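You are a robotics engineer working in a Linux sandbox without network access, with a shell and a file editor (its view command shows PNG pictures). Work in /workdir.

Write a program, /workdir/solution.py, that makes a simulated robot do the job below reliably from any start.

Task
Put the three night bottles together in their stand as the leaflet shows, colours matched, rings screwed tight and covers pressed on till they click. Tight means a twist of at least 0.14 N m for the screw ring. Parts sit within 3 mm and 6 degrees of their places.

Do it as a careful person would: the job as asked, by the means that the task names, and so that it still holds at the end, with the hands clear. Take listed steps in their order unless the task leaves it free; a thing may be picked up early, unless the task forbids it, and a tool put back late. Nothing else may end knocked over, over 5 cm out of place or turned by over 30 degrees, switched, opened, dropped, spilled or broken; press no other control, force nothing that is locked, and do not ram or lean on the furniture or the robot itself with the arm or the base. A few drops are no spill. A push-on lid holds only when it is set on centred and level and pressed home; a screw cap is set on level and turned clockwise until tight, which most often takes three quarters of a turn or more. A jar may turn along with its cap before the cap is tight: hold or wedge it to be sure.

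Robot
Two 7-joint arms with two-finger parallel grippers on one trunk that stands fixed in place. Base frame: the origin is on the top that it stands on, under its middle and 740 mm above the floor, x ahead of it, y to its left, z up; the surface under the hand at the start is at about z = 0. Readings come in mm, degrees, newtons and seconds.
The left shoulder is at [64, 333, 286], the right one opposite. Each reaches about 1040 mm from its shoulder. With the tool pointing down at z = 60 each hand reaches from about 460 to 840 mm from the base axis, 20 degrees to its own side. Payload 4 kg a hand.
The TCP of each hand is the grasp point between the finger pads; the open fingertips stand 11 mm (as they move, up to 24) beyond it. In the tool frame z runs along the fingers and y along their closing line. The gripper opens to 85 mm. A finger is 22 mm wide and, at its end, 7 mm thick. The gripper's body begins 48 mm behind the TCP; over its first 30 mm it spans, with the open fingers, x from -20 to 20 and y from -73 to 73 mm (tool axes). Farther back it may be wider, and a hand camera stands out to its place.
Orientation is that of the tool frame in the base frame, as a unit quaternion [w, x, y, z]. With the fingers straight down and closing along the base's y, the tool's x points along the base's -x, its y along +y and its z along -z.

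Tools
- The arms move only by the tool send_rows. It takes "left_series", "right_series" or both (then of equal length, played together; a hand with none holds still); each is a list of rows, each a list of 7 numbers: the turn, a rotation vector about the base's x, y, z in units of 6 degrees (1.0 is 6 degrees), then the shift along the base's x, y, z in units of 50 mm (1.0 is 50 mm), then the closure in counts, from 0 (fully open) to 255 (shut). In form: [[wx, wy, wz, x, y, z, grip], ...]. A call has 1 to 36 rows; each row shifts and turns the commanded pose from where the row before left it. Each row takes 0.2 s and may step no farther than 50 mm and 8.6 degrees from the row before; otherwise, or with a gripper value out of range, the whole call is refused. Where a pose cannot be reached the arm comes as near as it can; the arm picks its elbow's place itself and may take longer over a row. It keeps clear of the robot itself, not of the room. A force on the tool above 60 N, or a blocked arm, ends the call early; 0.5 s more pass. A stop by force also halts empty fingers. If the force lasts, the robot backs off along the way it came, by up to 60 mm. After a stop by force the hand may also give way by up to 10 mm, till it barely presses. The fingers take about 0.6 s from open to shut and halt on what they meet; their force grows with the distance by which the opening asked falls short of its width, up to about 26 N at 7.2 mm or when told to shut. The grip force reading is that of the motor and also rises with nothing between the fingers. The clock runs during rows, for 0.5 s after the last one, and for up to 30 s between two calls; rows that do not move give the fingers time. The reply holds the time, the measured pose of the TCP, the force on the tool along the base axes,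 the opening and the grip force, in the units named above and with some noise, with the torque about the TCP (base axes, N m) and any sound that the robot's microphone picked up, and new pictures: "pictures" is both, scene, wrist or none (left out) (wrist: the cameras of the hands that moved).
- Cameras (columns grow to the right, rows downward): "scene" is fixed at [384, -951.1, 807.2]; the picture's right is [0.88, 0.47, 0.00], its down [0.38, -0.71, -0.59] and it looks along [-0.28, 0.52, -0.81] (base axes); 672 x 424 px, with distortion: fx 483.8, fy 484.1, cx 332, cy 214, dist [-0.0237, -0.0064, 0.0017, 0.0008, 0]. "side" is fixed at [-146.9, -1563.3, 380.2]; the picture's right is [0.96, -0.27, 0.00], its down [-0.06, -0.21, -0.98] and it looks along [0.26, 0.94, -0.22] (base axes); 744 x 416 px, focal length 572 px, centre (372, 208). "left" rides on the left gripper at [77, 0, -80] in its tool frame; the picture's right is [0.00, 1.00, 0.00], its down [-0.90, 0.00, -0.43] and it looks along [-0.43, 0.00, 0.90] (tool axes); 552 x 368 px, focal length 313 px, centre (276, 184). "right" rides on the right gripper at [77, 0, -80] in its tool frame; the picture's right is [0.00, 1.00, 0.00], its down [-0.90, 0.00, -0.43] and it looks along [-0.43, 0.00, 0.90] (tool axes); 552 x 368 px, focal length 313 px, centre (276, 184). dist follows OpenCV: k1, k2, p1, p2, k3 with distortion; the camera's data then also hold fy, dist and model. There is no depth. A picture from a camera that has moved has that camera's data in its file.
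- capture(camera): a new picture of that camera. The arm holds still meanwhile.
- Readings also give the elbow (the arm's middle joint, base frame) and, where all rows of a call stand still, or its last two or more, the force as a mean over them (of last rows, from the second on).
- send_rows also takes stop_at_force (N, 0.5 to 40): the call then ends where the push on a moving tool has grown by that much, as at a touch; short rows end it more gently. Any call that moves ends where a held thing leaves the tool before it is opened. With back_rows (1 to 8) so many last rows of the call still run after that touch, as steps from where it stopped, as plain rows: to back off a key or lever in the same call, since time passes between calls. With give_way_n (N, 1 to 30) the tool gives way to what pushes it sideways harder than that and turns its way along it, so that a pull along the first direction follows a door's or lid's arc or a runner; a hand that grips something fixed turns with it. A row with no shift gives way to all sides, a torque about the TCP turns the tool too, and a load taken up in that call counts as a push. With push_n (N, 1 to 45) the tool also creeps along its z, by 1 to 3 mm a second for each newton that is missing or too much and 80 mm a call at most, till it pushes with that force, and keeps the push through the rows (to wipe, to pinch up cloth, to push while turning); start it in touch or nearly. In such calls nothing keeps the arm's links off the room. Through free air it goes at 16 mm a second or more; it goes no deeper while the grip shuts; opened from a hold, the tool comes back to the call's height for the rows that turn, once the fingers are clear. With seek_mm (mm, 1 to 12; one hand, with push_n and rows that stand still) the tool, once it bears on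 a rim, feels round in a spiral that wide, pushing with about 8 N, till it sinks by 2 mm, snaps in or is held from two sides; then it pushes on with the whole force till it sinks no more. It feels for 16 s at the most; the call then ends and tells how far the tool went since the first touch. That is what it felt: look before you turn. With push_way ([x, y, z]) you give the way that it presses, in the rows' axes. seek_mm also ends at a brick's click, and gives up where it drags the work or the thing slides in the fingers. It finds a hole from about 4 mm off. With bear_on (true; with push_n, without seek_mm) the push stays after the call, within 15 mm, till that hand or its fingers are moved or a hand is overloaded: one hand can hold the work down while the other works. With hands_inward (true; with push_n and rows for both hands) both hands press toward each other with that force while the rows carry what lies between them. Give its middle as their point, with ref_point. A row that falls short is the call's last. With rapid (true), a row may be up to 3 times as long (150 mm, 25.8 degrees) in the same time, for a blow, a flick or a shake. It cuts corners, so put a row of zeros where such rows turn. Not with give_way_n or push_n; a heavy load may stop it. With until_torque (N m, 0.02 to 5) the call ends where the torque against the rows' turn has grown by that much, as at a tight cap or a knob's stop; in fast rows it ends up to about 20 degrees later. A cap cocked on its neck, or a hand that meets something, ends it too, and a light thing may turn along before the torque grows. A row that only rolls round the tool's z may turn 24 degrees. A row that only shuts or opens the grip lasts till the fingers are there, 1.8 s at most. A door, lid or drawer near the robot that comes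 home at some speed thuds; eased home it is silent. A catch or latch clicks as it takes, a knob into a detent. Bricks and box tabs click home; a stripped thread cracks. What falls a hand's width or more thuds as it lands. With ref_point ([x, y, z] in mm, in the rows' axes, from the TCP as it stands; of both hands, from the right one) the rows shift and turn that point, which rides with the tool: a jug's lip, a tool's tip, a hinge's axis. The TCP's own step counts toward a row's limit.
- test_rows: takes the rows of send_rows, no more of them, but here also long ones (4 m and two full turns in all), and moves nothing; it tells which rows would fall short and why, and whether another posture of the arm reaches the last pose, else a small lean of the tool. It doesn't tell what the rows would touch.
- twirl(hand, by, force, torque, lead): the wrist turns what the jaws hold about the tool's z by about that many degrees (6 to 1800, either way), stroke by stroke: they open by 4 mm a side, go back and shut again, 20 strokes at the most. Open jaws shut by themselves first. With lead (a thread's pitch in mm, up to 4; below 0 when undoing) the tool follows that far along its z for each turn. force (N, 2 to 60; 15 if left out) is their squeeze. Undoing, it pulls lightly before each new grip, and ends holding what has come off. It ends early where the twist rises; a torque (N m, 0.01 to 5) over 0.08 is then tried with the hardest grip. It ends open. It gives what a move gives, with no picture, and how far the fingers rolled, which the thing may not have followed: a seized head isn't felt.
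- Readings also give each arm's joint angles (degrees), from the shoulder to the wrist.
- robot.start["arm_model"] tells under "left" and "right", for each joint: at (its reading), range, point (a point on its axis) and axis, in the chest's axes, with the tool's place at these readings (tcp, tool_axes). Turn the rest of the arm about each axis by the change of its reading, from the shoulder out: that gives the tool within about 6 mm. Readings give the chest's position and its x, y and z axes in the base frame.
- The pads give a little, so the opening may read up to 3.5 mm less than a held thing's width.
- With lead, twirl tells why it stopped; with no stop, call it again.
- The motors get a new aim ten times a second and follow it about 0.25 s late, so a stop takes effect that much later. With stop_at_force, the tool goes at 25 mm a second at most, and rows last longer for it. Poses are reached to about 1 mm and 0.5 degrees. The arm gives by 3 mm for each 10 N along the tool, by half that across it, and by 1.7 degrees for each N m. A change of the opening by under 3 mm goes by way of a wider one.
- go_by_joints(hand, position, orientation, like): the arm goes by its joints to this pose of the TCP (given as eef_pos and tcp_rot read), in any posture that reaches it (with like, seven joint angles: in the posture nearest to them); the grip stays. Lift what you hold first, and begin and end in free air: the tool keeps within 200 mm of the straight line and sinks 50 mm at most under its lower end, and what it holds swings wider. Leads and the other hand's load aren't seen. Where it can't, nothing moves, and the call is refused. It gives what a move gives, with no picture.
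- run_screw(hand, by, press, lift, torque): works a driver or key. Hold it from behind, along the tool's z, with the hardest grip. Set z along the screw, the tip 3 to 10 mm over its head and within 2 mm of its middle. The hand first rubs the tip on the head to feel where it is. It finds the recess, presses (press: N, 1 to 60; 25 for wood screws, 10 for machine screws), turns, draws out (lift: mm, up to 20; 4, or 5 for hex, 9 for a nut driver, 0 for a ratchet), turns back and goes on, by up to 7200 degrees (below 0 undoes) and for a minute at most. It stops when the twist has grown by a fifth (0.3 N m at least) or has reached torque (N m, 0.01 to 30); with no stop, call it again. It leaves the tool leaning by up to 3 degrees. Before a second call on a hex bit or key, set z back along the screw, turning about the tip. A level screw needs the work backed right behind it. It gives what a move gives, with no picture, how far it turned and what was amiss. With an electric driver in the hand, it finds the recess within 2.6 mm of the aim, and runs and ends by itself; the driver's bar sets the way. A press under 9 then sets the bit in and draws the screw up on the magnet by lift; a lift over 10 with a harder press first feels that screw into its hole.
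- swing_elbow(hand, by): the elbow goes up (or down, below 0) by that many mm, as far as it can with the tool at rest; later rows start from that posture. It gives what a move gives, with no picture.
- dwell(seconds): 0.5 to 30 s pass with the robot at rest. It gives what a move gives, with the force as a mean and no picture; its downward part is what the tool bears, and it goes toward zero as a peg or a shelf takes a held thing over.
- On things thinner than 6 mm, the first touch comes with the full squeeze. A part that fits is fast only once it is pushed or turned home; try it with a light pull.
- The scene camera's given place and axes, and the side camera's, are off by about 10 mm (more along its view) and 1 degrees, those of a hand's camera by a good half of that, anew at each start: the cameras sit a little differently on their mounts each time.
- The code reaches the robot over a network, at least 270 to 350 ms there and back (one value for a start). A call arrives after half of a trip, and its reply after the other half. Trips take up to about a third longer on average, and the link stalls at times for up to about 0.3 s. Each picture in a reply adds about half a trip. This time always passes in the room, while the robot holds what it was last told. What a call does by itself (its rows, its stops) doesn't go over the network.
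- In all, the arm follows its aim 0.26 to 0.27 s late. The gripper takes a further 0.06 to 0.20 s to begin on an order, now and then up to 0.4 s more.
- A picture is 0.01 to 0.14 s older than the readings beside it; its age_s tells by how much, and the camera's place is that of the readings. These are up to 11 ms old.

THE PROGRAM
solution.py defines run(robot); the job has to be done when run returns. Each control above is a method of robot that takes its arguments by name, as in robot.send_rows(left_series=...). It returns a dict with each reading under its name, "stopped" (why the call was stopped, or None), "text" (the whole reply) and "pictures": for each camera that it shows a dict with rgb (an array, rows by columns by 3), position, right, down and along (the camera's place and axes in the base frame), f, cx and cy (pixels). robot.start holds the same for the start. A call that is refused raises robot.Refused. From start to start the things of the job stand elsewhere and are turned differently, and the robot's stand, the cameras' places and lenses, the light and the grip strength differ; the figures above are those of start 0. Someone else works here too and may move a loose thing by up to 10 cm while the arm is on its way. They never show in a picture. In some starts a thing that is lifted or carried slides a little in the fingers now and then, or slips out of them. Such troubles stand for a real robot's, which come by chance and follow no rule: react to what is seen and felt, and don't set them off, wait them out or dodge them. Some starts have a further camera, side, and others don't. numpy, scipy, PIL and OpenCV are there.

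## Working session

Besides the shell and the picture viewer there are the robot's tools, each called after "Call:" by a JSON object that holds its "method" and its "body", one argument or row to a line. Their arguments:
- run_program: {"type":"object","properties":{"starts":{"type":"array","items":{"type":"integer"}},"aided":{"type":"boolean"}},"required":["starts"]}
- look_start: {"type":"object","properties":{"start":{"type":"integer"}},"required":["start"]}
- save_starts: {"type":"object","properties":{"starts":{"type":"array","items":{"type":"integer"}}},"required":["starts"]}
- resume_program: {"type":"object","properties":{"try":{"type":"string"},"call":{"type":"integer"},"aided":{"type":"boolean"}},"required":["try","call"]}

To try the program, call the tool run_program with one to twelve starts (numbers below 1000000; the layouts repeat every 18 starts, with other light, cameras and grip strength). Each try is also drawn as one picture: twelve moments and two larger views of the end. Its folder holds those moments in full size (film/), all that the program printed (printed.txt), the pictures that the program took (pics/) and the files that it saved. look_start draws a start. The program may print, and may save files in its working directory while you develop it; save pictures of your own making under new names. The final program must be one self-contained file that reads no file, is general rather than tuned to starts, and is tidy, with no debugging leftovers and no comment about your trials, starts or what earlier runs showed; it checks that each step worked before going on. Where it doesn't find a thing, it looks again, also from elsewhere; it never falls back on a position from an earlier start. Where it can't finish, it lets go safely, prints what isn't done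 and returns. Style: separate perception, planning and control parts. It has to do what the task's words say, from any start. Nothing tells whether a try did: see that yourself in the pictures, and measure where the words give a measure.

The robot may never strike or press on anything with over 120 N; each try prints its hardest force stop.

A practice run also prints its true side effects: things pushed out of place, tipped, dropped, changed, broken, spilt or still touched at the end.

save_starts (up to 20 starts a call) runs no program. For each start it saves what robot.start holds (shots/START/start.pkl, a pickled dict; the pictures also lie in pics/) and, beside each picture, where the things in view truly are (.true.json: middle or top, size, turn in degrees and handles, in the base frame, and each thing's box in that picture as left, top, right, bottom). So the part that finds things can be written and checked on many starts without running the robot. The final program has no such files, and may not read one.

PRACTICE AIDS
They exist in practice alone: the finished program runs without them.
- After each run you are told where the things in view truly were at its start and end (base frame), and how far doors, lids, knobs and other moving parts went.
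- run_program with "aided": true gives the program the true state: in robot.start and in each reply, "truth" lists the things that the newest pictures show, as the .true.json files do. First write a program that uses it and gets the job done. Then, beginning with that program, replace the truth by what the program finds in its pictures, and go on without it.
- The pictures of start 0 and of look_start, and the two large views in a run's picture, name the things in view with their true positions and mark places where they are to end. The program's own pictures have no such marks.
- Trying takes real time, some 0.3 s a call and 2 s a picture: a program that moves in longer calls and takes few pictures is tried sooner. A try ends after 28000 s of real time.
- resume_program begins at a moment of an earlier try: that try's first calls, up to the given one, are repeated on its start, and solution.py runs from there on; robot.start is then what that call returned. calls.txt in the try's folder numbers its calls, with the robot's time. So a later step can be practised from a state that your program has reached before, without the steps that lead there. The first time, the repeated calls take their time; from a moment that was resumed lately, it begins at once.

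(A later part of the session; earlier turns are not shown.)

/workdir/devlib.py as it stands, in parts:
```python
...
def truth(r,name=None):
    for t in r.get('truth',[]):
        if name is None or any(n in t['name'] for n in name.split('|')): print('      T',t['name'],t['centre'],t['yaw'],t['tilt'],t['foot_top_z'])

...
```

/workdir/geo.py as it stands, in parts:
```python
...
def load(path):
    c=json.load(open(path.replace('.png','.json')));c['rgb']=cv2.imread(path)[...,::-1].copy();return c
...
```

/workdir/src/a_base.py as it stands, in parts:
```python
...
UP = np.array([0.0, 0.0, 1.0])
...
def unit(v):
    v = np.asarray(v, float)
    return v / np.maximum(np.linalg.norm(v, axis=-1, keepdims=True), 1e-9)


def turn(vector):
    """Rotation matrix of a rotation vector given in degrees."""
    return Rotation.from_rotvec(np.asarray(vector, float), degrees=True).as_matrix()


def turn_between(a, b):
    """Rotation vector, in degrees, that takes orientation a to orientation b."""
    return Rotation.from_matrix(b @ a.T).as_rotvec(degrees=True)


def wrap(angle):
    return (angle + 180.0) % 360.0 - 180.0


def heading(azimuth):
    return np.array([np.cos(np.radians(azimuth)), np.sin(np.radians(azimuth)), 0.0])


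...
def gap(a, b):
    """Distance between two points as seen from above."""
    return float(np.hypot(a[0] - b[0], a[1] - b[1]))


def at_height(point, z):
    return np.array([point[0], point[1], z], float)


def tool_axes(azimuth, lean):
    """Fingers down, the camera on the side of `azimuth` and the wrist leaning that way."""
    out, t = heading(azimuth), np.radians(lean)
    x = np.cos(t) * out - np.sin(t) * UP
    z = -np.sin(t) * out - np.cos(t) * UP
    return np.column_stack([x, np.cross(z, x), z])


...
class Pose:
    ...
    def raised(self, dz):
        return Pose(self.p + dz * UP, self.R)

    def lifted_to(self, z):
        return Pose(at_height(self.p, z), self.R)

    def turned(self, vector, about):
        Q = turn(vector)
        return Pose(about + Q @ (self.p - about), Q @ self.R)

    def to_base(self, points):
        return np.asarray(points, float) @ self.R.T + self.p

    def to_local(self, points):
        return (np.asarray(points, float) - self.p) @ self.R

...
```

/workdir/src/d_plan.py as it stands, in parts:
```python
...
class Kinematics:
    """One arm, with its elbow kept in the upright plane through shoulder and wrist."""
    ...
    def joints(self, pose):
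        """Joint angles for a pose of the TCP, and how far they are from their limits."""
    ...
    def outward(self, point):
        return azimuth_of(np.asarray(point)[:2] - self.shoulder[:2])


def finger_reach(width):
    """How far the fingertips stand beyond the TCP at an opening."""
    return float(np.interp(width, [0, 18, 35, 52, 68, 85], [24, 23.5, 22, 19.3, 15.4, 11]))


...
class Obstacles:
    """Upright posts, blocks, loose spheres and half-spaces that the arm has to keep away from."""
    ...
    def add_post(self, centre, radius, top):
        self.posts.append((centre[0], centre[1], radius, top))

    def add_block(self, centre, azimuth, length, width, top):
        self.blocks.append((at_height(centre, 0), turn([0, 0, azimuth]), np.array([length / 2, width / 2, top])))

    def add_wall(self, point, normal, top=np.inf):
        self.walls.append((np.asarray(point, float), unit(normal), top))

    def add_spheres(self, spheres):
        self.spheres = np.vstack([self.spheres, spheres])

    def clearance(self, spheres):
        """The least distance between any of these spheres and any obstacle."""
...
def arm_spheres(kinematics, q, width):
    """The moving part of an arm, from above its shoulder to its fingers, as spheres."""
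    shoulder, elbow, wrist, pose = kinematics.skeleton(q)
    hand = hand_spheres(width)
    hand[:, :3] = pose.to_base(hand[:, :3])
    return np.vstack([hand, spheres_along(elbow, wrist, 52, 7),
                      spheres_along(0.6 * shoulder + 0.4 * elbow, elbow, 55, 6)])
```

```bash
cd /workdir; cat > src/e_control.py <<'E'


# ======================================================================================
# Control
# ======================================================================================

OPEN, SHUT = 85.3, 0.0
DOWN = [0.0, 0.0, -1.0]


class Arm:
    """Moves one arm and keeps its latest readings."""

    def __init__(self, robot, side):
        self.robot, self.side = robot, side
        self.kinematics = Kinematics(robot.start, side)
        self.opening = OPEN
        self.read(robot.start)

    def read(self, reply):
        w, x, y, z = reply[self.side + "_tcp_rot"]
        self.pose = Pose(np.array(reply[self.side + "_eef_pos"], float), Rotation.from_quat([x, y, z, w]).as_matrix())
        self.q = np.array(reply[self.side + "_joint angles"], float)
        self.force = np.array(reply[self.side + "_wrist_force"], float)
        self.width = reply[self.side + "_width"]
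        self.stopped, self.text = reply["stopped"], reply["text"]
        return reply

    def rows(self, way, step, turn_step):
        closure = 255.0 if self.opening == SHUT else float(np.clip((OPEN - self.opening) / OPEN * 253, 0, 255))
        rows, last = [], self.pose
        for pose in way:
            spin, shift = turn_between(last.R, pose.R), pose.p - last.p
            n = int(max(1, np.ceil(np.linalg.norm(shift) / step), np.ceil(np.linalg.norm(spin) / turn_step)))
            rows += [[float(v) for v in (*(spin / n / 6), *(shift / n / 50), closure)]] * n
            last = pose
        return rows

    def move(self, *way, step=30.0, turn_step=8.0, **options):
        """Go in straight lines through these poses; tells why it stopped early, if it did."""
        rows = self.rows(way, step, turn_step)
        for first in range(0, len(rows), 36):
            self.read(self.robot.send_rows(**{self.side + "_series": rows[first:first + 36]}, **options))
            if self.stopped:
                break
        return self.stopped

    def settle(self, pose, tolerance=0.5):
        for _ in range(3):
            if np.linalg.norm(pose.p - self.pose.p) < tolerance and \
                    np.linalg.norm(turn_between(self.pose.R, pose.R)) < 0.4:
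                break
            self.move(pose)

    def grip(self, opening):
        self.opening = opening
        self.move(self.pose)

    def swing(self, pose):
        """Go through free air by the joints."""
        x, y, z, w = Rotation.from_matrix(pose.R).as_quat()
        self.read(self.robot.go_by_joints(
            hand=self.side, position=[float(v) for v in pose.p], orientation=[float(v) for v in (w, x, y, z)],
            like=[float(v) for v in self.kinematics.joints(pose)[0]]))
        return self.stopped

    def picture(self):
        return self.read(self.robot.capture(camera=self.side))["pictures"][self.side]
E
cat > devrobot.py <<'E'
"""Development wrapper: logs every call with its readings and truth."""
import pickle,time,numpy as np
class Logged:
    def __init__(s,robot):
        s._r=robot;s.start=robot.start;s.Refused=robot.Refused;s.log=[];s.tag='start';s.t0=time.time();s.last=robot.start
        s._keep('start',{},robot.start);s.f=open('trace.txt','w')
    def _keep(s,name,kw,r):
        d={k:v for k,v in r.items() if k!='pictures'}
        d['cams']={k:{a:b for a,b in v.items() if a!='rgb'} for k,v in r.get('pictures',{}).items()}
        s.log.append(dict(n=len(s.log),name=name,kw=kw,reply=d,tag=s.tag,real=time.time()-s.t0));s.last=r
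    def note(s,*a):
        print('   #',*a,file=s.f,flush=True)
    def __getattr__(s,name):
        def call(**kw):
            try:r=getattr(s._r,name)(**kw)
            except s.Refused as e:
                s.note('REFUSED',name,e);raise
            s._keep(name,kw,r)
            side=kw.get('hand') or kw.get('camera') or ('left' if 'left_series' in kw else 'right')
            if side not in('left','right'):side='right'
            opt={k:v for k,v in kw.items() if not k.endswith('series') and k not in('hand','position','orientation','like','camera','push_way')}
            ex=[l for l in r['text'].split('\n') if l and not l.startswith(('left_','right_','time:','chest','pictures','stopped in')) and 'joints allow' not in l]
            print(f"{len(s.log)-1} [{r['time']:.0f}s/{time.time()-s.t0:.0f}] {s.tag} {name[:4]} {opt or ''} p={r[side+'_eef_pos']} F={r[side+'_wrist_force']} w={r[side+'_width']} {r['stopped'] or ''} {' | '.join(ex)[:300]}",file=s.f,flush=True)
            return r
        return call
    def save(s):
        pickle.dump(s.log,open('log.pkl','wb'))
E
cat > solution.py <<'E'
import sys,time
sys.path.insert(0,'/workdir')
from devrobot import Logged
exec(''.join(open('/workdir/src/'+f).read() for f in('a_base.py','d_plan.py','e_control.py')))
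np.set_printoptions(precision=1,suppress=True,linewidth=170)
K={'bottle':('night bottle',84,37,4,26,105,8),'vent':('vent tube',78.5,20,5,19,87,38.5),'teat':('silicone teat',3.5,28,5,18,38,116),'ring':('screw ring',2,49,5,25,21,110),'cover':('teat cover',14,48,6,25,47,114)}
def grasp(foot,kind,az,lean=25,zl=None,w=None,inset=None):
    _,zl0,w0,in0=K[kind][:4];zl=zl0 if zl is None else zl;w=w or w0;inset=in0 if inset is None else inset
    R=tool_axes(az,lean);return Pose(foot+zl*UP+inset*heading(az)-R@[11,0,finger_reach(w)],R)
def run(robot):
    rb=Logged(robot)
    try: main(rb)
    finally:
        rb.save();print('real',time.time()-rb.t0,'sim',rb.last['time'],'calls',len(rb.log))
def main(rb):
    things=[]
    def absorb():
        for nm in set(t['name'] for t in rb.last.get('truth',[])):
            seen=[t for t in rb.last['truth'] if t['name']==nm];mine=[m for m in things if m['name']==nm];N=1 if 'stand' in nm else 3
            free=list(mine);rest=[]
            for t in seen:
                c=np.array(t['centre']);m=min(free,key=lambda m:np.linalg.norm(c-m['centre']),default=None)
                if m is not None and np.linalg.norm(c-m['centre'])<6: free=[f for f in free if f is not m];m.update(t)
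                else:rest.append(t)
            for t in rest:
                if len([m for m in things if m['name']==nm])<N: things.append(dict(t,done=False));continue
                c=np.array(t['centre']);held=[f for f in free if f.get('held')]
                m=held[0] if held else min(free,key=lambda m:np.linalg.norm(c-m['centre']));free=[f for f in free if f is not m]
                if not m.get('held'): rb.note('MOVED',nm,m['centre'],'->',t['centre'],t['tilt']);print(len(rb.log)-1,'moved',nm,m['centre'],t['centre'],t['tilt'])
                m.update(t)
    def pic(A,tag):
        rb.tag=tag;A.picture();absorb()
    foot=lambda m:np.array([*m['centre'][:2],m['foot_top_z'][0]])
    absorb()
    arms={s:Arm(rb,s) for s in('left','right')}
    for A in arms.values():
        p=A.pose.p;A.move(Pose(np.array([min(p[0],330),p[1],max(p[2],310)]),A.pose.R))
    view=lambda y,az=0,x=300,z=330,lean=8:Pose(np.array([x,y,z],float),tool_axes(az,lean))
    for A in arms.values():
        A.swing(view(A.kinematics.shoulder[1]));pic(A,'home')
    stand=[m for m in things if 'stand' in m['name']][0]
    A=min(arms.values(),key=lambda a:gap(a.kinematics.shoulder,stand['centre']));B=[a for a in arms.values() if a is not A][0]
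    kin=A.kinematics
    B.swing(view(B.kinematics.shoulder[1]*1.6,B.kinematics.outward([300,B.kinematics.shoulder[1]*1.6])))
    sy=stand['centre'][1]
    for y in(sy-300,sy+300,sy):
        A.swing(view(y));pic(A,'survey')
    def wells():
        c=np.array([*stand['centre'][:2],0.]);return [c+k*85*heading(stand['yaw']) for k in(-1,0,1)]
    def world(skip=()):
        O=Obstacles()
        for a in arms.values():O.add_post(a.kinematics.shoulder,52,345)
        O.add_spheres(arm_spheres(B.kinematics,B.q,85));O.add_post((25,0),50,85);O.add_block((-20,0),0,180,60,105)
        O.add_block(stand['centre'],stand['yaw'],270,96,32)
        for m in things:
            if m is not stand and not any(m is s for s in skip):O.add_post(m['centre'],m['size'][0]/2 if 'teat'!=m['name'][-4:] else 12,m['foot_top_z'][1])
        xs=[m['centre'][0] for m in things if 'cover' in m['name'] and not m['done']]
        if xs:O.add_wall((max(xs)+60,0,0),(-.87,0,.5),230)
        O.add_wall((520,0,0),(-1,0,0))
        return O
    def room(P,w,O):
        q,m=kin.joints(P)
        return -99 if m<1.5 else O.clearance(arm_spheres(kin,q,w))
    def best(f,w,O,pref):
        sc=[(min(room(f(az),w,O),20)-.03*abs(wrap(az-pref)),az) for az in np.arange(-180,180,5.)]
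        s,az=max(sc);rb.note('az',az,'score',round(s,1));return az
    def travel(P,z=250):
        if A.pose.p[2]<z-5:A.move(A.pose.lifted_to(z))
        A.swing(P.lifted_to(max(z,P.p[2])))
    c=np.array([*stand['centre'][:2],32.]);out=kin.outward(c)
    for da,lean,dist in((-55,15,230),(0,25,170),(55,15,230),(0,-5,260)):
        R=tool_axes(out+da,lean);along=R@unit([-.43,0,.9]);d=R@unit([-.30,0,.95]);P=Pose(c-(dist+70)*d-R@[77,0,-80],R)
        rb.note('calib',P.p,kin.joints(P)[1],room(P,85,world()))
        if room(P,85,world())>15: A.swing(P);pic(A,'calib')
    for kind,(nm,zl,w,inset,r,h,zf) in K.items():
        for wi in range(3):
            for attempt in range(3):
                c=[m for m in things if m['name']==nm and not m['done'] and m['tilt']<10 and m['foot_top_z'][0]>-5]
                if not c: print('none left',kind);break
                m=min(c,key=lambda m:gap(m['centre'],kin.shoulder))
                for k in range(3):
                    f0=foot(m);O=world([m]);az=best(lambda az:grasp(f0,kind,az),w+14,O,kin.outward(f0));G=grasp(f0,kind,az)
                    rb.tag=kind+' go';A.opening=w+14;travel(G);pic(A,kind+' high');
                    if gap(foot(m),f0)>4:continue
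                    A.move(G.raised(55));pic(A,kind+' above')
                    if gap(foot(m),f0)<=4:break
                rb.tag=kind+' down';A.move(G.raised(12),step=15);A.settle(G.raised(12),1);A.move(G,step=4,stop_at_force=5)
                A.grip(SHUT);m['held']=True;pic(A,kind+' gripped');off=A.pose.to_local(foot(m));c0=A.pose.to_local(m['centre'])
                def held(tag):
                    pic(A,tag);d=A.pose.to_local(m['centre'])-c0;rb.note('inhand',d,m['tilt'])
                    if np.linalg.norm(d)>1.5 or m['tilt']>2 or A.width<10:print(len(rb.log)-1,tag,'slide',d,'tilt',m['tilt'],'w',A.width)
                    return A.width>10
                def lost():
                    A.grip(OPEN);travel(view(A.pose.p[1]),330);pic(A,'lost');A.swing(view(sy));pic(A,'lost');m['held']=False
                    print('  lost',m['centre'],m['tilt'],m['foot_top_z']);A.opening=OPEN
                rb.tag=kind+' lift';A.move(A.pose.lifted_to(250 if h>60 else 215),step=25)
                if not held(kind+' lifted'):lost();continue
                W=wells()[wi];stack=[t for t in things if t['done'] and gap(t['centre'],W)<10];O=world(stack+[m]);T=at_height(W,zf)
                if kind=='ring':
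                    out=kin.outward(W);ok=[a for a in np.arange(out-45,out+46,5) if min(room(grasp(at_height(W,z),kind,a,zl=12,w=43,inset=2),58,O) for z in(102,108))>3 and room(grasp(at_height(W,106),kind,a),60,O)>3]
                    az=max(ok);rb.note('stroke',min(ok),max(ok))
                else: az=best(lambda az:grasp(T,kind,az),w+14,O,kin.outward(T))
                R=tool_axes(az,25);P=Pose(T-R@off,R)
                rb.tag=kind+' carry';travel(P,max(A.pose.p[2],P.p[2]+(95 if kind=='vent' else 60)))
                if not held(kind+' hover'):lost();continue
                W=wells()[wi];T=at_height(W,zf);cc=A.pose.to_local(m['centre']);P=Pose(T+h/2*UP-R@cc,R) if np.linalg.norm(cc-c0)>1.5 else Pose(T-R@off,R)
                up={'bottle':35,'vent':20,'teat':18,'ring':22,'cover':22}[kind]
                rb.tag=kind+' lower';A.move(P.raised(up),step=15,stop_at_force=4);A.settle(P.raised(up))
                if not held(kind+' near'):lost();continue
                A.move(P.raised(-3),step=3,stop_at_force=4);rb.note('rel',A.pose.p-P.p)
                if kind=='cover':A.move(A.pose,A.pose,A.pose,A.pose,push_n=14,push_way=DOWN)
                if kind=='ring':
                    A.move(A.pose,A.pose,A.pose,A.pose,push_n=8,push_way=DOWN)
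                    for st in range(9):
                        z=A.pose.p[2];n=int((max(ok)-min(ok))/7)+1;way=[]
                        base=Pose(at_height(P.p,z),R) if st==0 else grasp(at_height(W,0),kind,max(ok),zl=12,w=43,inset=2).lifted_to(z)
                        way=[base.turned([0,0,-a],W) for a in np.linspace(0,max(ok)-min(ok),n+1)[1:]]
                        rb.tag=f'screw{st}';stop=A.move(*way,push_n=8 if st==0 else 30,push_way=DOWN,until_torque=.35);pic(A,'screwed');rb.note('ring',m['foot_top_z'],m['yaw'],m['tilt'],A.pose.azimuth)
                        if stop:print('ring',st,stop,m['foot_top_z']);break
                        A.grip(60);G=grasp(foot(m),kind,max(ok),zl=12.5,w=43,inset=2);G=grasp(at_height(W,foot(m)[2]),kind,max(ok),zl=12.5,w=43,inset=2)
                        A.move(*[G.turned([0,0,-a],W) for a in np.linspace(max(ok)-min(ok),0,n+1)]);A.settle(G);A.grip(SHUT)
                else:pic(A,kind+' placed')
                rb.tag=kind+' release';A.grip(w+14);A.move(A.pose.raised(55),step=20);pic(A,kind+' check');m['held']=False;m['done']=True
                if gap(m['centre'],W)>1.6 or m['tilt']>2 or (abs(foot(m)[2]-zf)>1.6 and kind!='ring'):print(len(rb.log)-1,'BAD',kind,foot(m)-T,m['tilt'])
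                break
    travel(view(sy),330);pic(A,'end')
E
```

```text
(no output)
```

Call:
{"method": "run_program", "body": {
  "starts": [0],
  "aided": true
}}

```text
start 0: the program crashed; ended at 10 s after 4 calls; force stops 0; side effects: none; picture: runs/014_start0/film.png
truly, at the start (base frame, mm): bottle stand middle [185.0, -344.0, 16.0], turned -98.0 degrees; night bottle middle [170.0, -54.0, 57.0], turned -90.0 degrees; vent tube middle [261.0, 23.0, 55.0], turned -90.0 degrees; silicone teat middle [122.0, -556.0, 23.0], turned -90.0 degrees; night bottle middle [170.0, -130.0, 57.0], turned -90.0 degrees; vent tube middle [262.0, -53.0, 55.0], turned -90.0 degrees; silicone teat middle [122.0, -632.0, 23.0], turned -90.0 degrees; night bottle middle [169.0, 22.0, 57.0], turned -90.0 degrees; vent tube middle [262.0, -129.0, 55.0], turned -90.0 degrees; silicone teat middle [121.0, -708.0, 23.0], turned -90.0 degrees; screw ring middle [196.0, -708.0, 14.0], turned 90.0 degrees; teat cover middle [272.0, -632.0, 28.0], turned 90.0 degrees; screw ring middle [197.0, -556.0, 14.0], turned 90.0 degrees; teat cover middle [271.0, -708.0, 28.0], turned 90.0 degrees; screw ring middle [197.0, -632.0, 14.0], turned 90.0 degrees; teat cover middle [272.0, -556.0, 28.0], turned 90.0 degrees
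truly, at the end (base frame, mm): bottle stand middle [185.0, -344.0, 16.0], turned -98.0 degrees; night bottle middle [170.0, -54.0, 57.0], turned -90.0 degrees; vent tube middle [261.0, 23.0, 55.0], turned -90.0 degrees; silicone teat middle [122.0, -556.0, 23.0], turned -90.0 degrees; night bottle middle [170.0, -130.0, 57.0], turned -90.0 degrees; vent tube middle [262.0, -53.0, 55.0], turned -90.0 degrees; silicone teat middle [122.0, -632.0, 23.0], turned -90.0 degrees; night bottle middle [169.0, 22.0, 57.0], turned -90.0 degrees; vent tube middle [262.0, -129.0, 55.0], turned -90.0 degrees; silicone teat middle [121.0, -708.0, 23.0], turned -90.0 degrees; screw ring middle [196.0, -708.0, 14.0], turned 90.0 degrees; teat cover middle [272.0, -632.0, 28.0], turned 90.0 degrees; screw ring middle [197.0, -556.0, 14.0], turned 90.0 degrees; teat cover middle [271.0, -708.0, 28.0], turned 90.0 degrees; screw ring middle [197.0, -632.0, 14.0], turned 90.0 degrees; teat cover middle [272.0, -556.0, 28.0], turned 90.0 degrees
Traceback (most recent call last):
  File "solution.py", line 12, in run
    try: main(rb)
         ~~~~^^^^
  File "solution.py", line 40, in main
    A.swing(view(A.kinematics.shoulder[1]));pic(A,'home')
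                                            ~~~^^^^^^^^^^
  File "solution.py", line 32, in pic
    rb.tag=tag;A.picture();absorb()
               ~~~~~~~~~^^
  File "<string>", line 285, in picture
  File "/workdir/devrobot.py", line 23, in call
    print(f"{len(s.log)-1} [{r['time']:.0f}s/{time.time()-s.t0:.0f}] {s.tag} {name[:4]} {opt or ''} p={r[side+'_eef_pos']} F={r[side+'_wrist_force']} w={r[side+'_width']} {r['stopped'] or ''} {' | '.join(ex)[:300]}",file=s.f,flush=True)
                             ~^^^^^^^^
KeyError: 'time'

During handling of the above exception, another exception occurred:

Traceback (most recent call last):
  File "solution.py", line 14, in run
    rb.save();print('real',time.time()-rb.t0,'sim',rb.last['time'],'calls',len(rb.log))
                                                   ~~~~~~~^^^^^^^^
KeyError: 'time'
```

```bash
cd /workdir; python3 -c "
import pickle
L=pickle.load(open('runs/014_start0/log.pkl','rb'));r=L[-1]['reply'];print({k:(v if k!='truth' else len(v)) for k,v in r.items()})"; cat runs/014_start0/trace.txt; cat runs/014_start0/calls.txt; ls runs/014_start0/pics
```

```text
{'stopped': None, 'text': 'taken', 'taken': '', 'truth': 16, 'cams': {'left': {'position': array([386.3, 329.8, 398.6]), 'right': array([-0.001, -1.   ,  0.003]), 'down': array([-0.8345,  0.0025,  0.551 ]), 'along': array([-0.551 , -0.0019, -0.8345]), 'f': 312.8, 'cx': 276.0, 'cy': 184.0, 'age_s': 0.03}}}
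1 [1s/1] start send  p=[329.9, -46.6, 309.4] F=[-0.9, -0.3, 0.0] w=85.2  
2 [2s/2] start send  p=[71.8, -805.8, 309.8] F=[0.3, 0.0, 0.3] w=85.3  
3 [10s/7] start go_b  p=[299.9, 329.7, 330.0] F=[-0.3, -0.8, -0.9] w=85.2  
1 1.1 s send_rows
2 2.1 s send_rows
3 9.6 s go_by_joints
4 9.9 s capture
000_left.json
000_left.png
000_right.json
000_right.png
000_scene.json
000_scene.png
000_side.json
000_side.png
005_left.json
005_left.png
```

```bash
cd /workdir; python3 - <<'E'
s=open('src/e_control.py').read()
s=s.replace('return self.read(self.robot.capture(camera=self.side))["pictures"][self.side]','return self.robot.capture(camera=self.side)["pictures"][self.side]')
open('src/e_control.py','w').write(s)
s=open('devrobot.py').read()
s=s.replace("            s._keep(name,kw,r)\n","            if name=='capture':r={**{k:v for k,v in s.last.items() if k not in('text','stopped')},**r}\n            s._keep(name,kw,r)\n            if name=='capture':\n                print(f\"{len(s.log)-1} pic {s.tag}\",file=s.f,flush=True);return r\n")
s=s.replace("d['cams']={k:{a:b for a,b in v.items() if a!='rgb'} for k,v in r.get('pictures',{}).items()}","d['cams']={k:{a:(b if a!='rgb' else cv2.imencode('.png',np.asarray(b))[1]) for a,b in v.items()} for k,v in r.get('pictures',{}).items()}").replace('import pickle,','import cv2,pickle,')
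open('devrobot.py','w').write(s)
E
df -h /workdir | tail -1
```

```text
/dev/vda        252G  1.6G   80G   2% /
```

Call:
{"method": "run_program", "body": {
  "starts": [0],
  "aided": true
}}

```text
start 0: the program ran to its end; ended at 968 s after 573 calls; force stops 0; side effects: none; picture: runs/015_start0/film.png
truly, at the start (base frame, mm): bottle stand middle [185.0, -344.0, 16.0], turned -98.0 degrees; night bottle middle [170.0, -54.0, 57.0], turned -90.0 degrees; vent tube middle [261.0, 23.0, 55.0], turned -90.0 degrees; silicone teat middle [122.0, -556.0, 23.0], turned -90.0 degrees; night bottle middle [170.0, -130.0, 57.0], turned -90.0 degrees; vent tube middle [262.0, -53.0, 55.0], turned -90.0 degrees; silicone teat middle [122.0, -632.0, 23.0], turned -90.0 degrees; night bottle middle [169.0, 22.0, 57.0], turned -90.0 degrees; vent tube middle [262.0, -129.0, 55.0], turned -90.0 degrees; silicone teat middle [121.0, -708.0, 23.0], turned -90.0 degrees; screw ring middle [196.0, -708.0, 14.0], turned 90.0 degrees; teat cover middle [272.0, -632.0, 28.0], turned 90.0 degrees; screw ring middle [197.0, -556.0, 14.0], turned 90.0 degrees; teat cover middle [271.0, -708.0, 28.0], turned 90.0 degrees; screw ring middle [197.0, -632.0, 14.0], turned 90.0 degrees; teat cover middle [272.0, -556.0, 28.0], turned 90.0 degrees
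truly, at the end (base frame, mm): bottle stand middle [186.0, -344.0, 16.0], turned -98.0 degrees; night bottle middle [186.0, -344.0, 61.0], turned 179.0 degrees; vent tube middle [173.0, -431.0, 82.0], turned 130.0 degrees; silicone teat middle [200.0, -257.0, 135.0], turned -133.0 degrees; night bottle middle [199.0, -257.0, 61.0], turned -133.0 degrees; vent tube middle [186.0, -344.0, 82.0], turned 130.0 degrees; silicone teat middle [187.0, -343.0, 135.0], turned -73.0 degrees; night bottle middle [173.0, -430.0, 61.0], turned 143.0 degrees; vent tube middle [200.0, -257.0, 82.0], turned 77.0 degrees; silicone teat middle [173.0, -431.0, 135.0], turned -74.0 degrees; screw ring middle [174.0, -431.0, 112.0], turned 178.0 degrees; teat cover middle [187.0, -344.0, 137.0], turned 115.0 degrees; screw ring middle [199.0, -257.0, 112.0], turned 39.0 degrees; teat cover middle [176.0, -424.0, 141.0], turned 110.0 degrees; screw ring middle [187.0, -344.0, 112.0], turned 178.0 degrees; teat cover middle [193.0, -265.0, 141.0], turned -172.0 degrees
42 BAD bottle [0.2 2.8 0. ] 0
88 BAD bottle [ 0.8 -2.8  0. ] 0
112 BAD vent [ 0.2  1.8 -0.5] 0
149 vent lifted slide [ 1.2 -1.2  0.1] tilt 1 w 20.6
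161 BAD vent [ 0.8 -2.8 -0.5] 0
184 BAD teat [0.2 1.8 0. ] 0
234 BAD teat [-2.2  5.2 -2. ] 18
ring 7 stopped in row 3 (right hand): the torque grew by the amount asked; the commanded pose is now the measured one [102.0, 122.0]
311 BAD ring [ 1.2  1.8 -8. ] 0
428 moved silicone teat [171.0, -425.0, 139.0] [175.0, -429.0, 135.0] 1
498 BAD ring [-0.2 -1.8 -8. ] 0
520 BAD cover [-4.8 -5.2 -6. ] 17
570 BAD cover [ 1.8  4.2 -3. ] 12
real 1653.4133677482605 sim 967.6 calls 574
```

```bash
cd /workdir; python3 - <<'E'
import pickle,collections,numpy as np
L=pickle.load(open('runs/015_start0/log.pkl','rb'))
A=collections.defaultdict(lambda:[0,0,0])
for a,b in zip(L,L[1:]):
    for k in (b['name'],b['tag'].split()[0].rstrip('0123456789')+' '+b['name']):
        A[k][0]+=1;A[k][1]+=b['real']-a['real'];A[k][2]+=b['reply']['time']-a['reply']['time']
for k,v in sorted(A.items()):print(k,v[0],round(v[1]),round(v[2]),round(v[1]/v[0],2))
E
sed -n '/screw0/,$p' runs/015_start0/trace.txt | head -90 | cut -c1-230
```

```text
bottle capture 24 35 0 1.45
bottle go_by_joints 6 29 24 4.84
bottle send_rows 39 98 80 2.52
calib capture 3 4 0 1.26
calib go_by_joints 2 4 5 1.91
capture 152 202 0 1.33
cover capture 24 26 0 1.06
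cover go_by_joints 7 24 26 3.4
cover send_rows 43 81 84 1.89
end capture 1 1 0 1.13
go_by_joints 40 168 173 4.19
home capture 2 3 0 1.63
home go_by_joints 3 9 12 2.92
ring capture 21 26 0 1.23
ring go_by_joints 6 34 32 5.59
ring send_rows 43 104 82 2.41
screw send_rows 26 412 113 15.85
screwed capture 26 46 0 1.76
screwed send_rows 142 424 276 2.98
send_rows 381 1283 795 3.37
start go_by_joints 1 5 7 4.87
start send_rows 2 2 2 0.9
survey capture 3 4 0 1.33
survey go_by_joints 3 9 13 3.09
teat capture 24 27 0 1.14
teat go_by_joints 6 25 28 4.17
teat send_rows 43 72 79 1.68
vent capture 24 31 0 1.29
vent go_by_joints 6 29 23 4.91
vent send_rows 43 90 80 2.09
254 [391s/523] screw0 send {'push_n': 8, 'until_torque': 0.35} p=[200.6, -259.9, 142.2] F=[-0.2, 1.1, 6.7] w=47.9  
255 pic screwed
   # ring [117.0, 140.0] -153.0 2 -17.748060213363537
256 [393s/527] screwed send  p=[201.0, -259.9, 142.1] F=[-0.3, -0.2, -0.1] w=60.1  
257 [397s/530] screwed send  p=[196.0, -260.3, 149.8] F=[0.5, 1.3, 0.2] w=60.1  
258 [398s/531] screwed send  p=[196.8, -258.3, 153.2] F=[0.0, -0.1, -0.8] w=60.1  
259 [399s/532] screwed send  p=[197.1, -259.5, 154.0] F=[-0.5, -0.4, 0.2] w=60.1  
260 [400s/533] screwed send  p=[197.1, -259.6, 152.6] F=[0.2, -0.3, -0.2] w=60.1  
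261 [406s/546] screwed send  p=[196.2, -258.8, 157.6] F=[-4.3, 0.6, 16.9] w=26.2  
262 [410s/556] screw1 send {'push_n': 30, 'until_torque': 0.35} p=[199.3, -258.2, 158.6] F=[-1.3, 5.7, 31.2] w=25.2  
263 pic screwed
   # ring [105.0, 142.0] 124.0 14 -17.12266530281077
264 [414s/562] screwed send  p=[199.8, -257.3, 163.1] F=[-0.4, 0.0, -0.6] w=59.4  
265 [417s/567] screwed send  p=[196.4, -262.5, 127.3] F=[0.0, -0.2, 0.0] w=59.4  
266 [418s/567] screwed send  p=[196.7, -259.8, 141.3] F=[-0.6, -0.7, -0.8] w=59.4  
267 [419s/568] screwed send  p=[197.3, -259.1, 140.2] F=[1.0, 0.3, -0.1] w=59.4  
268 [420s/569] screwed send  p=[197.0, -259.0, 140.7] F=[-0.7, 0.2, 0.2] w=59.4  
269 [422s/572] screwed send  p=[196.6, -258.5, 143.5] F=[-0.1, -0.2, 7.0] w=42.8  
270 [426s/581] screw2 send {'push_n': 30, 'until_torque': 0.35} p=[197.7, -259.2, 142.0] F=[-2.3, 5.6, 33.0] w=42.8  
271 pic screwed
   # ring [105.0, 127.0] 48.0 1 -17.53817773857569
272 [428s/587] screwed send  p=[197.5, -259.3, 142.5] F=[0.4, 0.2, 0.8] w=61.0  
273 [432s/591] screwed send  p=[196.7, -259.5, 129.9] F=[0.5, -1.0, 0.1] w=61.0  
274 [433s/592] screwed send  p=[197.3, -260.1, 141.4] F=[-0.8, -0.5, 0.1] w=61.0  
275 [434s/593] screwed send  p=[197.5, -259.1, 141.1] F=[0.2, -0.1, 1.0] w=61.0  
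276 [436s/597] screwed send  p=[197.6, -258.1, 142.5] F=[0.0, 0.8, 3.3] w=42.8  
277 [440s/608] screw3 send {'push_n': 30, 'until_torque': 0.35} p=[197.8, -259.4, 140.9] F=[-1.6, 5.9, 29.1] w=42.8  
278 pic screwed
   # ring [104.0, 126.0] -41.0 1 -17.551924200956027
279 [442s/614] screwed send  p=[197.9, -259.5, 141.3] F=[-0.2, -0.2, 0.0] w=59.9  
280 [446s/618] screwed send  p=[196.6, -260.1, 130.2] F=[0.3, 0.8, -0.1] w=59.9  
281 [447s/618] screwed send  p=[197.1, -258.6, 139.4] F=[0.5, 0.1, -0.4] w=59.9  
282 [448s/619] screwed send  p=[196.9, -259.8, 139.7] F=[0.2, -0.4, 0.3] w=59.9  
283 [449s/620] screwed send  p=[197.6, -259.6, 140.9] F=[0.3, -0.5, 0.5] w=59.9  
284 [451s/624] screwed send  p=[197.6, -258.9, 141.7] F=[0.1, 1.7, 3.5] w=42.8  
285 [454s/635] screw4 send {'push_n': 30, 'until_torque': 0.35} p=[197.5, -259.4, 139.8] F=[-2.0, 3.5, 29.1] w=42.3  
286 pic screwed
   # ring [103.0, 125.0] -130.0 1 -17.576838061801507
287 [457s/641] screwed send  p=[197.7, -259.1, 140.5] F=[0.2, -0.3, 0.1] w=60.3  
288 [461s/644] screwed send  p=[196.2, -260.0, 129.0] F=[0.5, -0.2, -0.4] w=60.3  
289 [462s/645] screwed send  p=[197.6, -259.7, 139.5] F=[0.6, -0.2, -0.2] w=60.3  
290 [463s/646] screwed send  p=[196.9, -259.3, 138.9] F=[0.3, 0.3, -0.1] w=60.3  
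291 [465s/650] screwed send  p=[196.7, -258.5, 140.4] F=[-0.2, 1.1, 5.7] w=43.0  
292 [468s/658] screw5 send {'push_n': 30, 'until_torque': 0.35} p=[197.4, -259.0, 138.8] F=[-2.8, 5.4, 29.0] w=43.0  
293 pic screwed
   # ring [102.0, 124.0] 141.0 1 -17.590911863923232
294 [471s/663] screwed send  p=[197.5, -258.6, 139.3] F=[0.6, -0.9, -0.1] w=59.9  
295 [474s/666] screwed send  p=[197.3, -261.2, 127.5] F=[0.0, 0.6, 0.3] w=59.9  
296 [476s/667] screwed send  p=[197.6, -259.2, 138.1] F=[-0.4, -0.2, 0.4] w=59.9  
297 [477s/668] screwed send  p=[197.3, -259.2, 138.1] F=[0.4, -0.5, 0.6] w=59.9  
298 [478s/673] screwed send  p=[196.8, -258.8, 139.7] F=[1.9, 1.1, 5.0] w=42.5  
299 [482s/684] screw6 send {'push_n': 30, 'until_torque': 0.35} p=[197.8, -259.1, 137.9] F=[-1.5, 4.5, 29.8] w=42.5  
300 pic screwed
   # ring [101.0, 123.0] 53.0 1 -17.057149856452014
301 [484s/689] screwed send  p=[197.9, -259.0, 138.6] F=[-0.7, -0.9, 0.7] w=60.1  
302 [488s/692] screwed send  p=[196.7, -260.8, 127.1] F=[0.0, 0.1, -0.8] w=60.1  
303 [489s/693] screwed send  p=[197.5, -258.3, 137.6] F=[0.9, 0.5, 0.0] w=60.1  
304 [490s/693] screwed send  p=[197.3, -259.6, 136.2] F=[-0.2, -0.7, -0.5] w=60.1  
305 [491s/694] screwed send  p=[197.2, -259.4, 137.5] F=[0.1, -0.1, 0.4] w=60.1  
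306 [493s/697] screwed send  p=[197.3, -259.3, 138.3] F=[0.0, 0.2, 2.9] w=42.6  
307 [495s/700] screw7 send {'push_n': 30, 'until_torque': 0.35} p=[197.5, -259.0, 138.2] F=[-0.3, -0.6, 3.3] w=42.6 stopped in row 3 (right hand): the torque grew by the amount asked; the commanded pose is now the measured one 
308 pic screwed
   # ring [102.0, 122.0] 39.0 0 57.76057243981722
309 [497s/704] ring release send  p=[197.5, -258.8, 138.1] F=[-0.2, -0.4, 0.2] w=62.8  
310 [498s/705] ring release send  p=[197.5, -257.5, 192.3] F=[-0.5, 0.1, -0.3] w=62.8  
311 pic ring check
   # az -135.0 score 14.6
312 [500s/707] ring go send  p=[198.2, -258.0, 250.3] F=[-0.1, 0.2, -0.4] w=62.8  
313 [506s/712] ring go go_b  p=[194.6, -634.3, 249.8] F=[-1.1, 0.2, -1.4] w=62.8  
314 pic ring high
315 [508s/715] ring high send  p=[195.3, -633.6, 83.1] F=[-0.4, 1.1, -0.4] w=62.8  
316 pic ring above
317 [510s/718] ring down send  p=[193.7, -636.1, 41.1] F=[0.4, 0.3, 0.8] w=62.8  
318 [511s/719] ring down send  p=[194.1, -633.7, 40.2] F=[0.2, 0.1, -0.1] w=62.8  
319 [512s/720] ring down send  p=[194.7, -634.4, 41.1] F=[-0.1, -0.6, -0.5] w=62.8  
320 [514s/721] ring down send {'stop_at_force': 5} p=[195.0, -634.1, 27.8] F=[-0.7, 0.1, 0.2] w=62.8  
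321 [516s/725] ring down send  p=[195.1, -634.3, 28.1] F=[0.2, -0.5, 1.2] w=47.5  
322 pic ring gripped
323 [519s/733] ring lift send  p=[194.2, -634.5, 216.8] F=[0.1, -0.1, 0.0] w=47.5  
324 pic ring lifted
   # inhand [-0.2  0.2 -0.2] 0
   # stroke -51.80144648333218 38.19855351666782
325 [525s/744] ring carry go_b  p=[189.6, -342.8, 216.3] F=[-1.1, 0.1, -0.4] w=47.5  
326 pic ring hover
   # inhand [0.3 0.5 0.1] 0
327 [528s/750] ring lower send {'stop_at_force': 4} p=[187.7, -343.6, 155.8] F=[-1.0, -0.4, -0.1] w=47.5  
328 [530s/752] ring lower send  p=[189.6, -343.7, 155.5] F=[0.0, 0.8, 0.9] w=47.5  
329 [531s/753] ring lower send  p=[190.0, -342.1, 156.7] F=[1.0, 0.0, 1.0] w=47.5  
330 [532s/755] ring lower send  p=[189.2, -343.8, 156.6] F=[-0.4, 1.2, -0.2] w=47.5  
331 pic ring near
```

View /workdir/runs/015_start0/film.png

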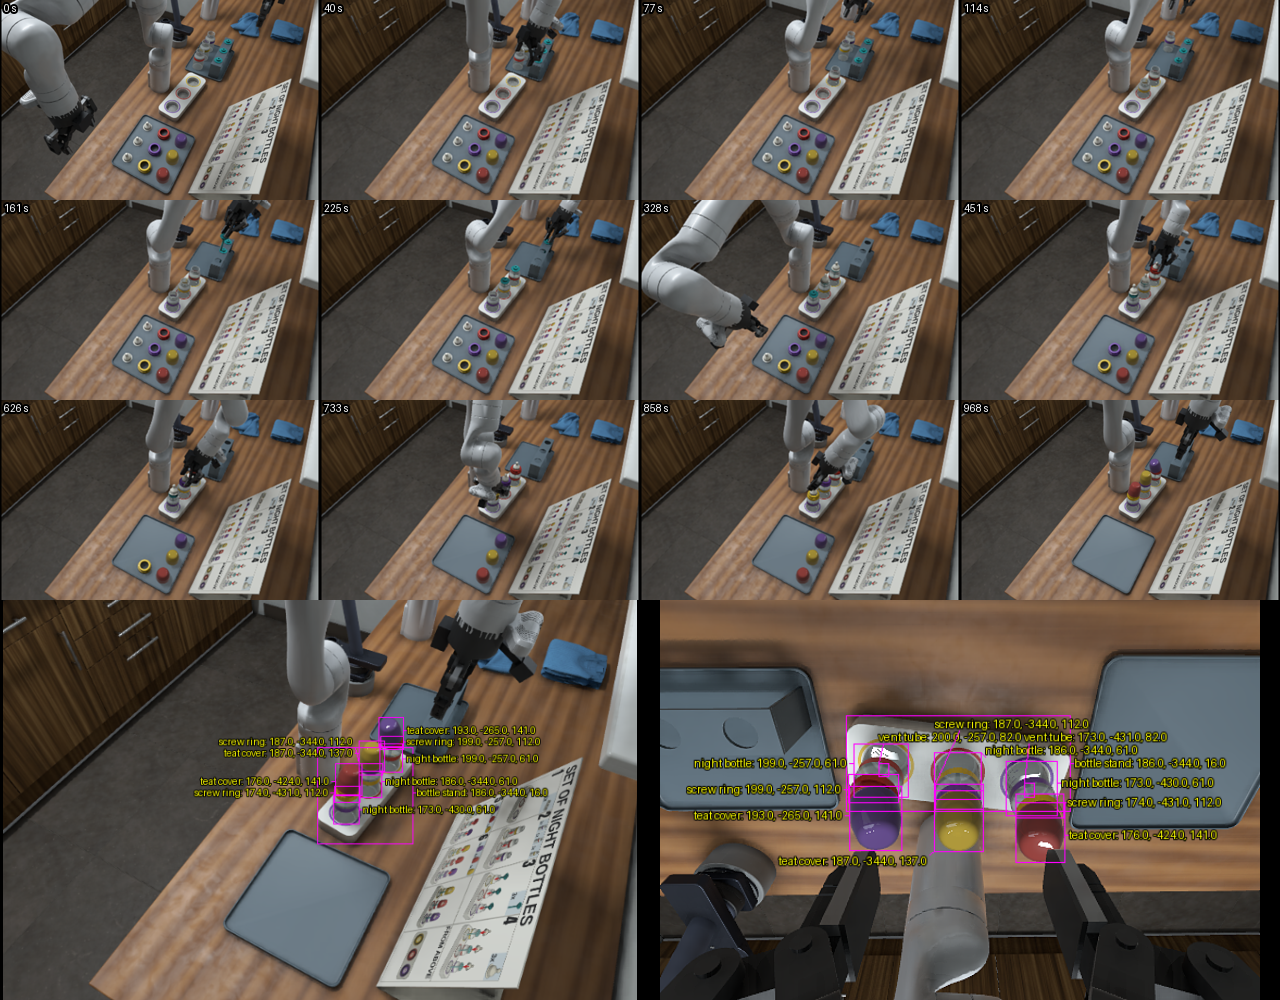

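```bash
cd /workdir; cat > t_cmd.py <<'E'
import pickle,sys,numpy as np
exec(open('src/a_base.py').read())
np.set_printoptions(precision=1,suppress=True,linewidth=170,sign=' ')
L=pickle.load(open(sys.argv[1]+'/log.pkl','rb'));side=sys.argv[4] if len(sys.argv)>4 else 'right'
qm=lambda q:Rotation.from_quat([*q[1:],q[0]]).as_matrix()
C=None
for e in L:
    r=e['reply'];kw=e['kw'];M=Pose(np.array(r[side+'_eef_pos']),qm(r[side+'_tcp_rot']))
    if e['name']=='capture':
        c=r['cams'].get(side)
        if c is not None and int(sys.argv[2])<=e['n']<=int(sys.argv[3]):print('      cam drift',c['position']-M.to_base([77,0,-80]))
        continue
    mv=0
    if e['name']=='start':C=M
    elif e['name']=='go_by_joints' and kw['hand']==side:C=Pose(np.array(kw['position']),qm(kw['orientation']))
    elif side+'_series' in kw:
        p0=C.p
        for row in kw[side+'_series']:C=Pose(C.p+50*np.array(row[3:6]),turn(6*np.array(row[:3]))@C.R)
        mv=C.p-p0
    if r['stopped']:C=M
    if int(sys.argv[2])<=e['n']<=int(sys.argv[3]):print(e['n'],e['tag'][:14].ljust(14),e['name'][:2],len(kw.get(side+'_series',[])),'mv',mv,'err',M.p-C.p,turn_between(C.R,M.R),'STOP' if r['stopped'] else '',kw.get('push_n',''),kw.get('stop_at_force',''))
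E
python3 t_cmd.py runs/015_start0 18 75; python3 t_cmd.py runs/015_start0 284 300
```

```text
18 calib          go 0 mv 0 err [-0.3  0.2 -0.2] [-0.  -0.  -0.1]   
      cam drift [-0.8 -0.9 -0.3]
20 bottle go      se 1 mv [  0.    0.   22.6] err [ 0.6  0.1  0.8] [-0.  -0.  -0.1]   
21 bottle go      go 0 mv 0 err [-0.3  0.  -0.2] [-0.   0.  -0.3]   
      cam drift [-1.2 -0.4 -0.2]
23 bottle high    se 3 mv [  0.3  -0.  -82.5] err [-1.1 -1.1 -1. ] [-0.1  0.1 -0. ]   
      cam drift [-0.4 -0.9  0. ]
25 bottle down    se 3 mv [  0.8   1.2 -42.2] err [-0.5 -1.2 -0.7] [-0.2  0.2 -0.2]   
26 bottle down    se 4 mv [ -0.6   0.1 -12.3] err [-0.5 -0.5 -0.7] [-0.1  0.2 -0.3]   5
27 bottle down    se 1 mv [ 0.  0.  0.] err [-0.6 -0.6 -0.7] [ 0.1 -0.1  0.1]   
      cam drift [-0.1 -0.8 -0.3]
29 bottle lift    se 6 mv [   0.     0.   137.7] err [-0.6 -0.2 -1.2] [ 0.1 -0.1  0.1]   
      cam drift [ 0.  -0.6 -0.7]
31 bottle carry   go 0 mv 0 err [ 0.3 -0.2 -0.1] [-0.2 -0.3  0. ]   
      cam drift [-0.4 -0.3 -0.8]
33 bottle lower   se 7 mv [ -0.3   0.2 -98.1] err [ 0.2 -1.1  0. ] [-0.1 -0.2  0.2]   4
34 bottle lower   se 1 mv [ 0.   0.9 -0.1] err [ 0.5 -0.3  0.4] [ 0.  -0.1  0.3]   
35 bottle lower   se 1 mv [-0.3 -0.8 -0.3] err [-0.4 -0.4  0.7] [ 0.2 -0.  -0.1]   
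36 bottle lower   se 1 mv [ 0.8  0.1 -0.3] err [-0.4 -1.   0.8] [-0.  -0.2  0. ]   
      cam drift [-0.4 -0.9 -0.9]
38 bottle near    se 13 mv [  0.    0.6 -38.1] err [ 0.  0.  0.] [ 0.  0.  0.] STOP  4
      cam drift [-0.2 -0.5 -1. ]
40 bottle release se 1 mv [ 0.  0.  0.] err [ 0.1  0.1 -0.1] [ 0.  0.  0.]   
41 bottle release se 3 mv [  0.   0.  55.] err [ 0.7  0.2 -0.1] [ 0.  -0.1  0. ]   
      cam drift [-0.1 -1.  -0.9]
43 bottle go      se 2 mv [  0.    0.   59.5] err [ 0.6 -0.1 -0.1] [ 0.  -0.1  0. ]   
44 bottle go      go 0 mv 0 err [-0.1 -0.1 -0.2] [-0.1  0.2 -0. ]   
      cam drift [ 0.1 -0.8 -0.7]
46 bottle high    se 3 mv [  0.1   0.1 -82.5] err [-1.2 -1.8  0.3] [-0.3 -0.  -0.1]   
      cam drift [-0.3 -0.7  0.4]
48 bottle down    se 3 mv [  1.1   1.7 -43.5] err [-0.7 -0.7  0.1] [-0.2  0.1 -0.2]   
49 bottle down    se 1 mv [-0.5 -1.1  0.2] err [ 0.5 -0.7  0.1] [ 0.   0.2 -0.2]   
50 bottle down    se 1 mv [-1.2  0.  -0. ] err [ 0.1  0.1  0.4] [-0.1 -0.   0.2]   
51 bottle down    se 1 mv [ 0.4 -0.8 -0.3] err [ 0.5 -0.3  0.4] [ 0.1  0.1 -0. ]   
52 bottle down    se 4 mv [ -0.4   0.4 -12. ] err [-0.5 -0.5 -0.1] [-0.1 -0.1 -0.1]   5
53 bottle down    se 1 mv [ 0.  0.  0.] err [-0.3 -0.3  0.1] [-0.1 -0.1 -0.1]   
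      cam drift [-0.4 -0.9 -0.4]
55 bottle lift    se 6 mv [   0.    0.  138.] err [ 0.8 -0.   0. ] [-0.1 -0.1 -0.1]   
      cam drift [-0.2 -0.6 -0.5]
57 bottle carry   go 0 mv 0 err [-0.1  0.2  0.2] [-0.1 -0.2  0.3]   
      cam drift [-0.4 -1.3 -0.5]
59 bottle lower   se 7 mv [  0.1  -0.2 -99.1] err [-0.1 -0.2 -0.1] [-0.1 -0.2  0.2]   4
      cam drift [-0.4 -0.6 -0.3]
61 bottle near    se 13 mv [  0.    0.4 -37.7] err [ 0.  0.  0.] [ 0.  0.  0.] STOP  4
      cam drift [-0.3 -1.  -0.4]
63 bottle release se 1 mv [ 0.  0.  0.] err [ 0.  -0.1  0. ] [ 0.1 -0.  -0. ]   
64 bottle release se 3 mv [  0.   0.  55.] err [-1.7 -0.3 -0.4] [ 0.2  0.1 -0.1]   
      cam drift [-0.5 -0.7 -0.8]
66 bottle go      se 3 mv [  0.    0.   79.3] err [-0.8  0.1 -0.7] [ 0.2  0.1 -0.1]   
67 bottle go      go 0 mv 0 err [-0.1  0.2  0.1] [ 0.  -0.1 -0.2]   
      cam drift [-0.6 -1.4 -0.8]
69 bottle high    se 3 mv [  0.1  -0.2 -82.8] err [-0.4 -0.5 -1.5] [-0.3 -0.1  0.1]   
      cam drift [-0.3 -1.   0.5]
71 bottle down    se 3 mv [  0.2   0.7 -41.4] err [-0.5 -0.1 -2. ] [-0.   0.1  0. ]   
72 bottle down    se 3 mv [  0.1  -0.4 -11.5] err [-0.1 -0.  -0.5] [-0.3  0.1 -0.1]   5
73 bottle down    se 1 mv [ 0.  0.  0.] err [-0.1 -0.  -0.5] [-0.3  0.1 -0.1]   
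      cam drift [-0.6 -1.  -0.6]
75 bottle lift    se 6 mv [   0.     0.   136.2] err [-0.7  0.7  1. ] [-0.   0.  -0.1]   
284 screwed        se 1 mv [ 0.  0.  0.] err [  0.7  -0.7 -23.6] [ 0.1 -0.3  0.1]   
285 screw4         se 13 mv [-0.  -1.2  0. ] err [  0.6   0.  -25.5] [ 0.3  0.1  0.4]  30 
      cam drift [-0.1 -0.6 -0.5]
287 screwed        se 1 mv [ 0.  0.  0.] err [  0.8   0.3 -24.8] [ 0.3  0.1  0.4]   
288 screwed        se 14 mv [-0.6  0.  -1.6] err [ -0.   -0.6 -34.8] [-0.1  0.1  0.1]   
289 screwed        se 1 mv [ 0.9  0.9  9.9] err [  0.5  -1.3 -34.2] [-0.1 -0.2  0.2]   
290 screwed        se 1 mv [-0.5  0.6 -0.6] err [  0.3  -1.5 -34.2] [-0.2  0.   0.3]   
291 screwed        se 1 mv [ 0.  0.  0.] err [  0.1  -0.7 -32.7] [-0.1 -0.3  0.3]   
292 screw5         se 13 mv [ 0.9 -1.6  0. ] err [ -0.1   0.4 -34.3] [ 0.4  0.   0.5]  30 
      cam drift [-0.1 -0.6 -0.5]
294 screwed        se 1 mv [ 0.  0.  0.] err [  0.    0.8 -33.8] [ 0.3 -0.1  0.4]   
295 screwed        se 14 mv [-0.4 -0.5 -1.4] err [  0.3  -1.3 -44.3] [-0.3 -0.3  0.3]   
296 screwed        se 1 mv [-0.2  2.1 10.4] err [  0.8  -1.5 -44.1] [-0.  -0.4  0.1]   
297 screwed        se 1 mv [-0.5  0.1 -0.2] err [  1.   -1.6 -44. ] [ 0.1 -0.2 -0.1]   
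298 screwed        se 1 mv [ 0.  0.  0.] err [  0.5  -1.2 -42.4] [-0.1 -0.3 -0. ]   
299 screw6         se 13 mv [ 0.8 -1.3  0. ] err [  0.7  -0.2 -44.2] [ 0.7  0.2  0.8]  30 
      cam drift [-0.2 -1.1 -0.5]
```

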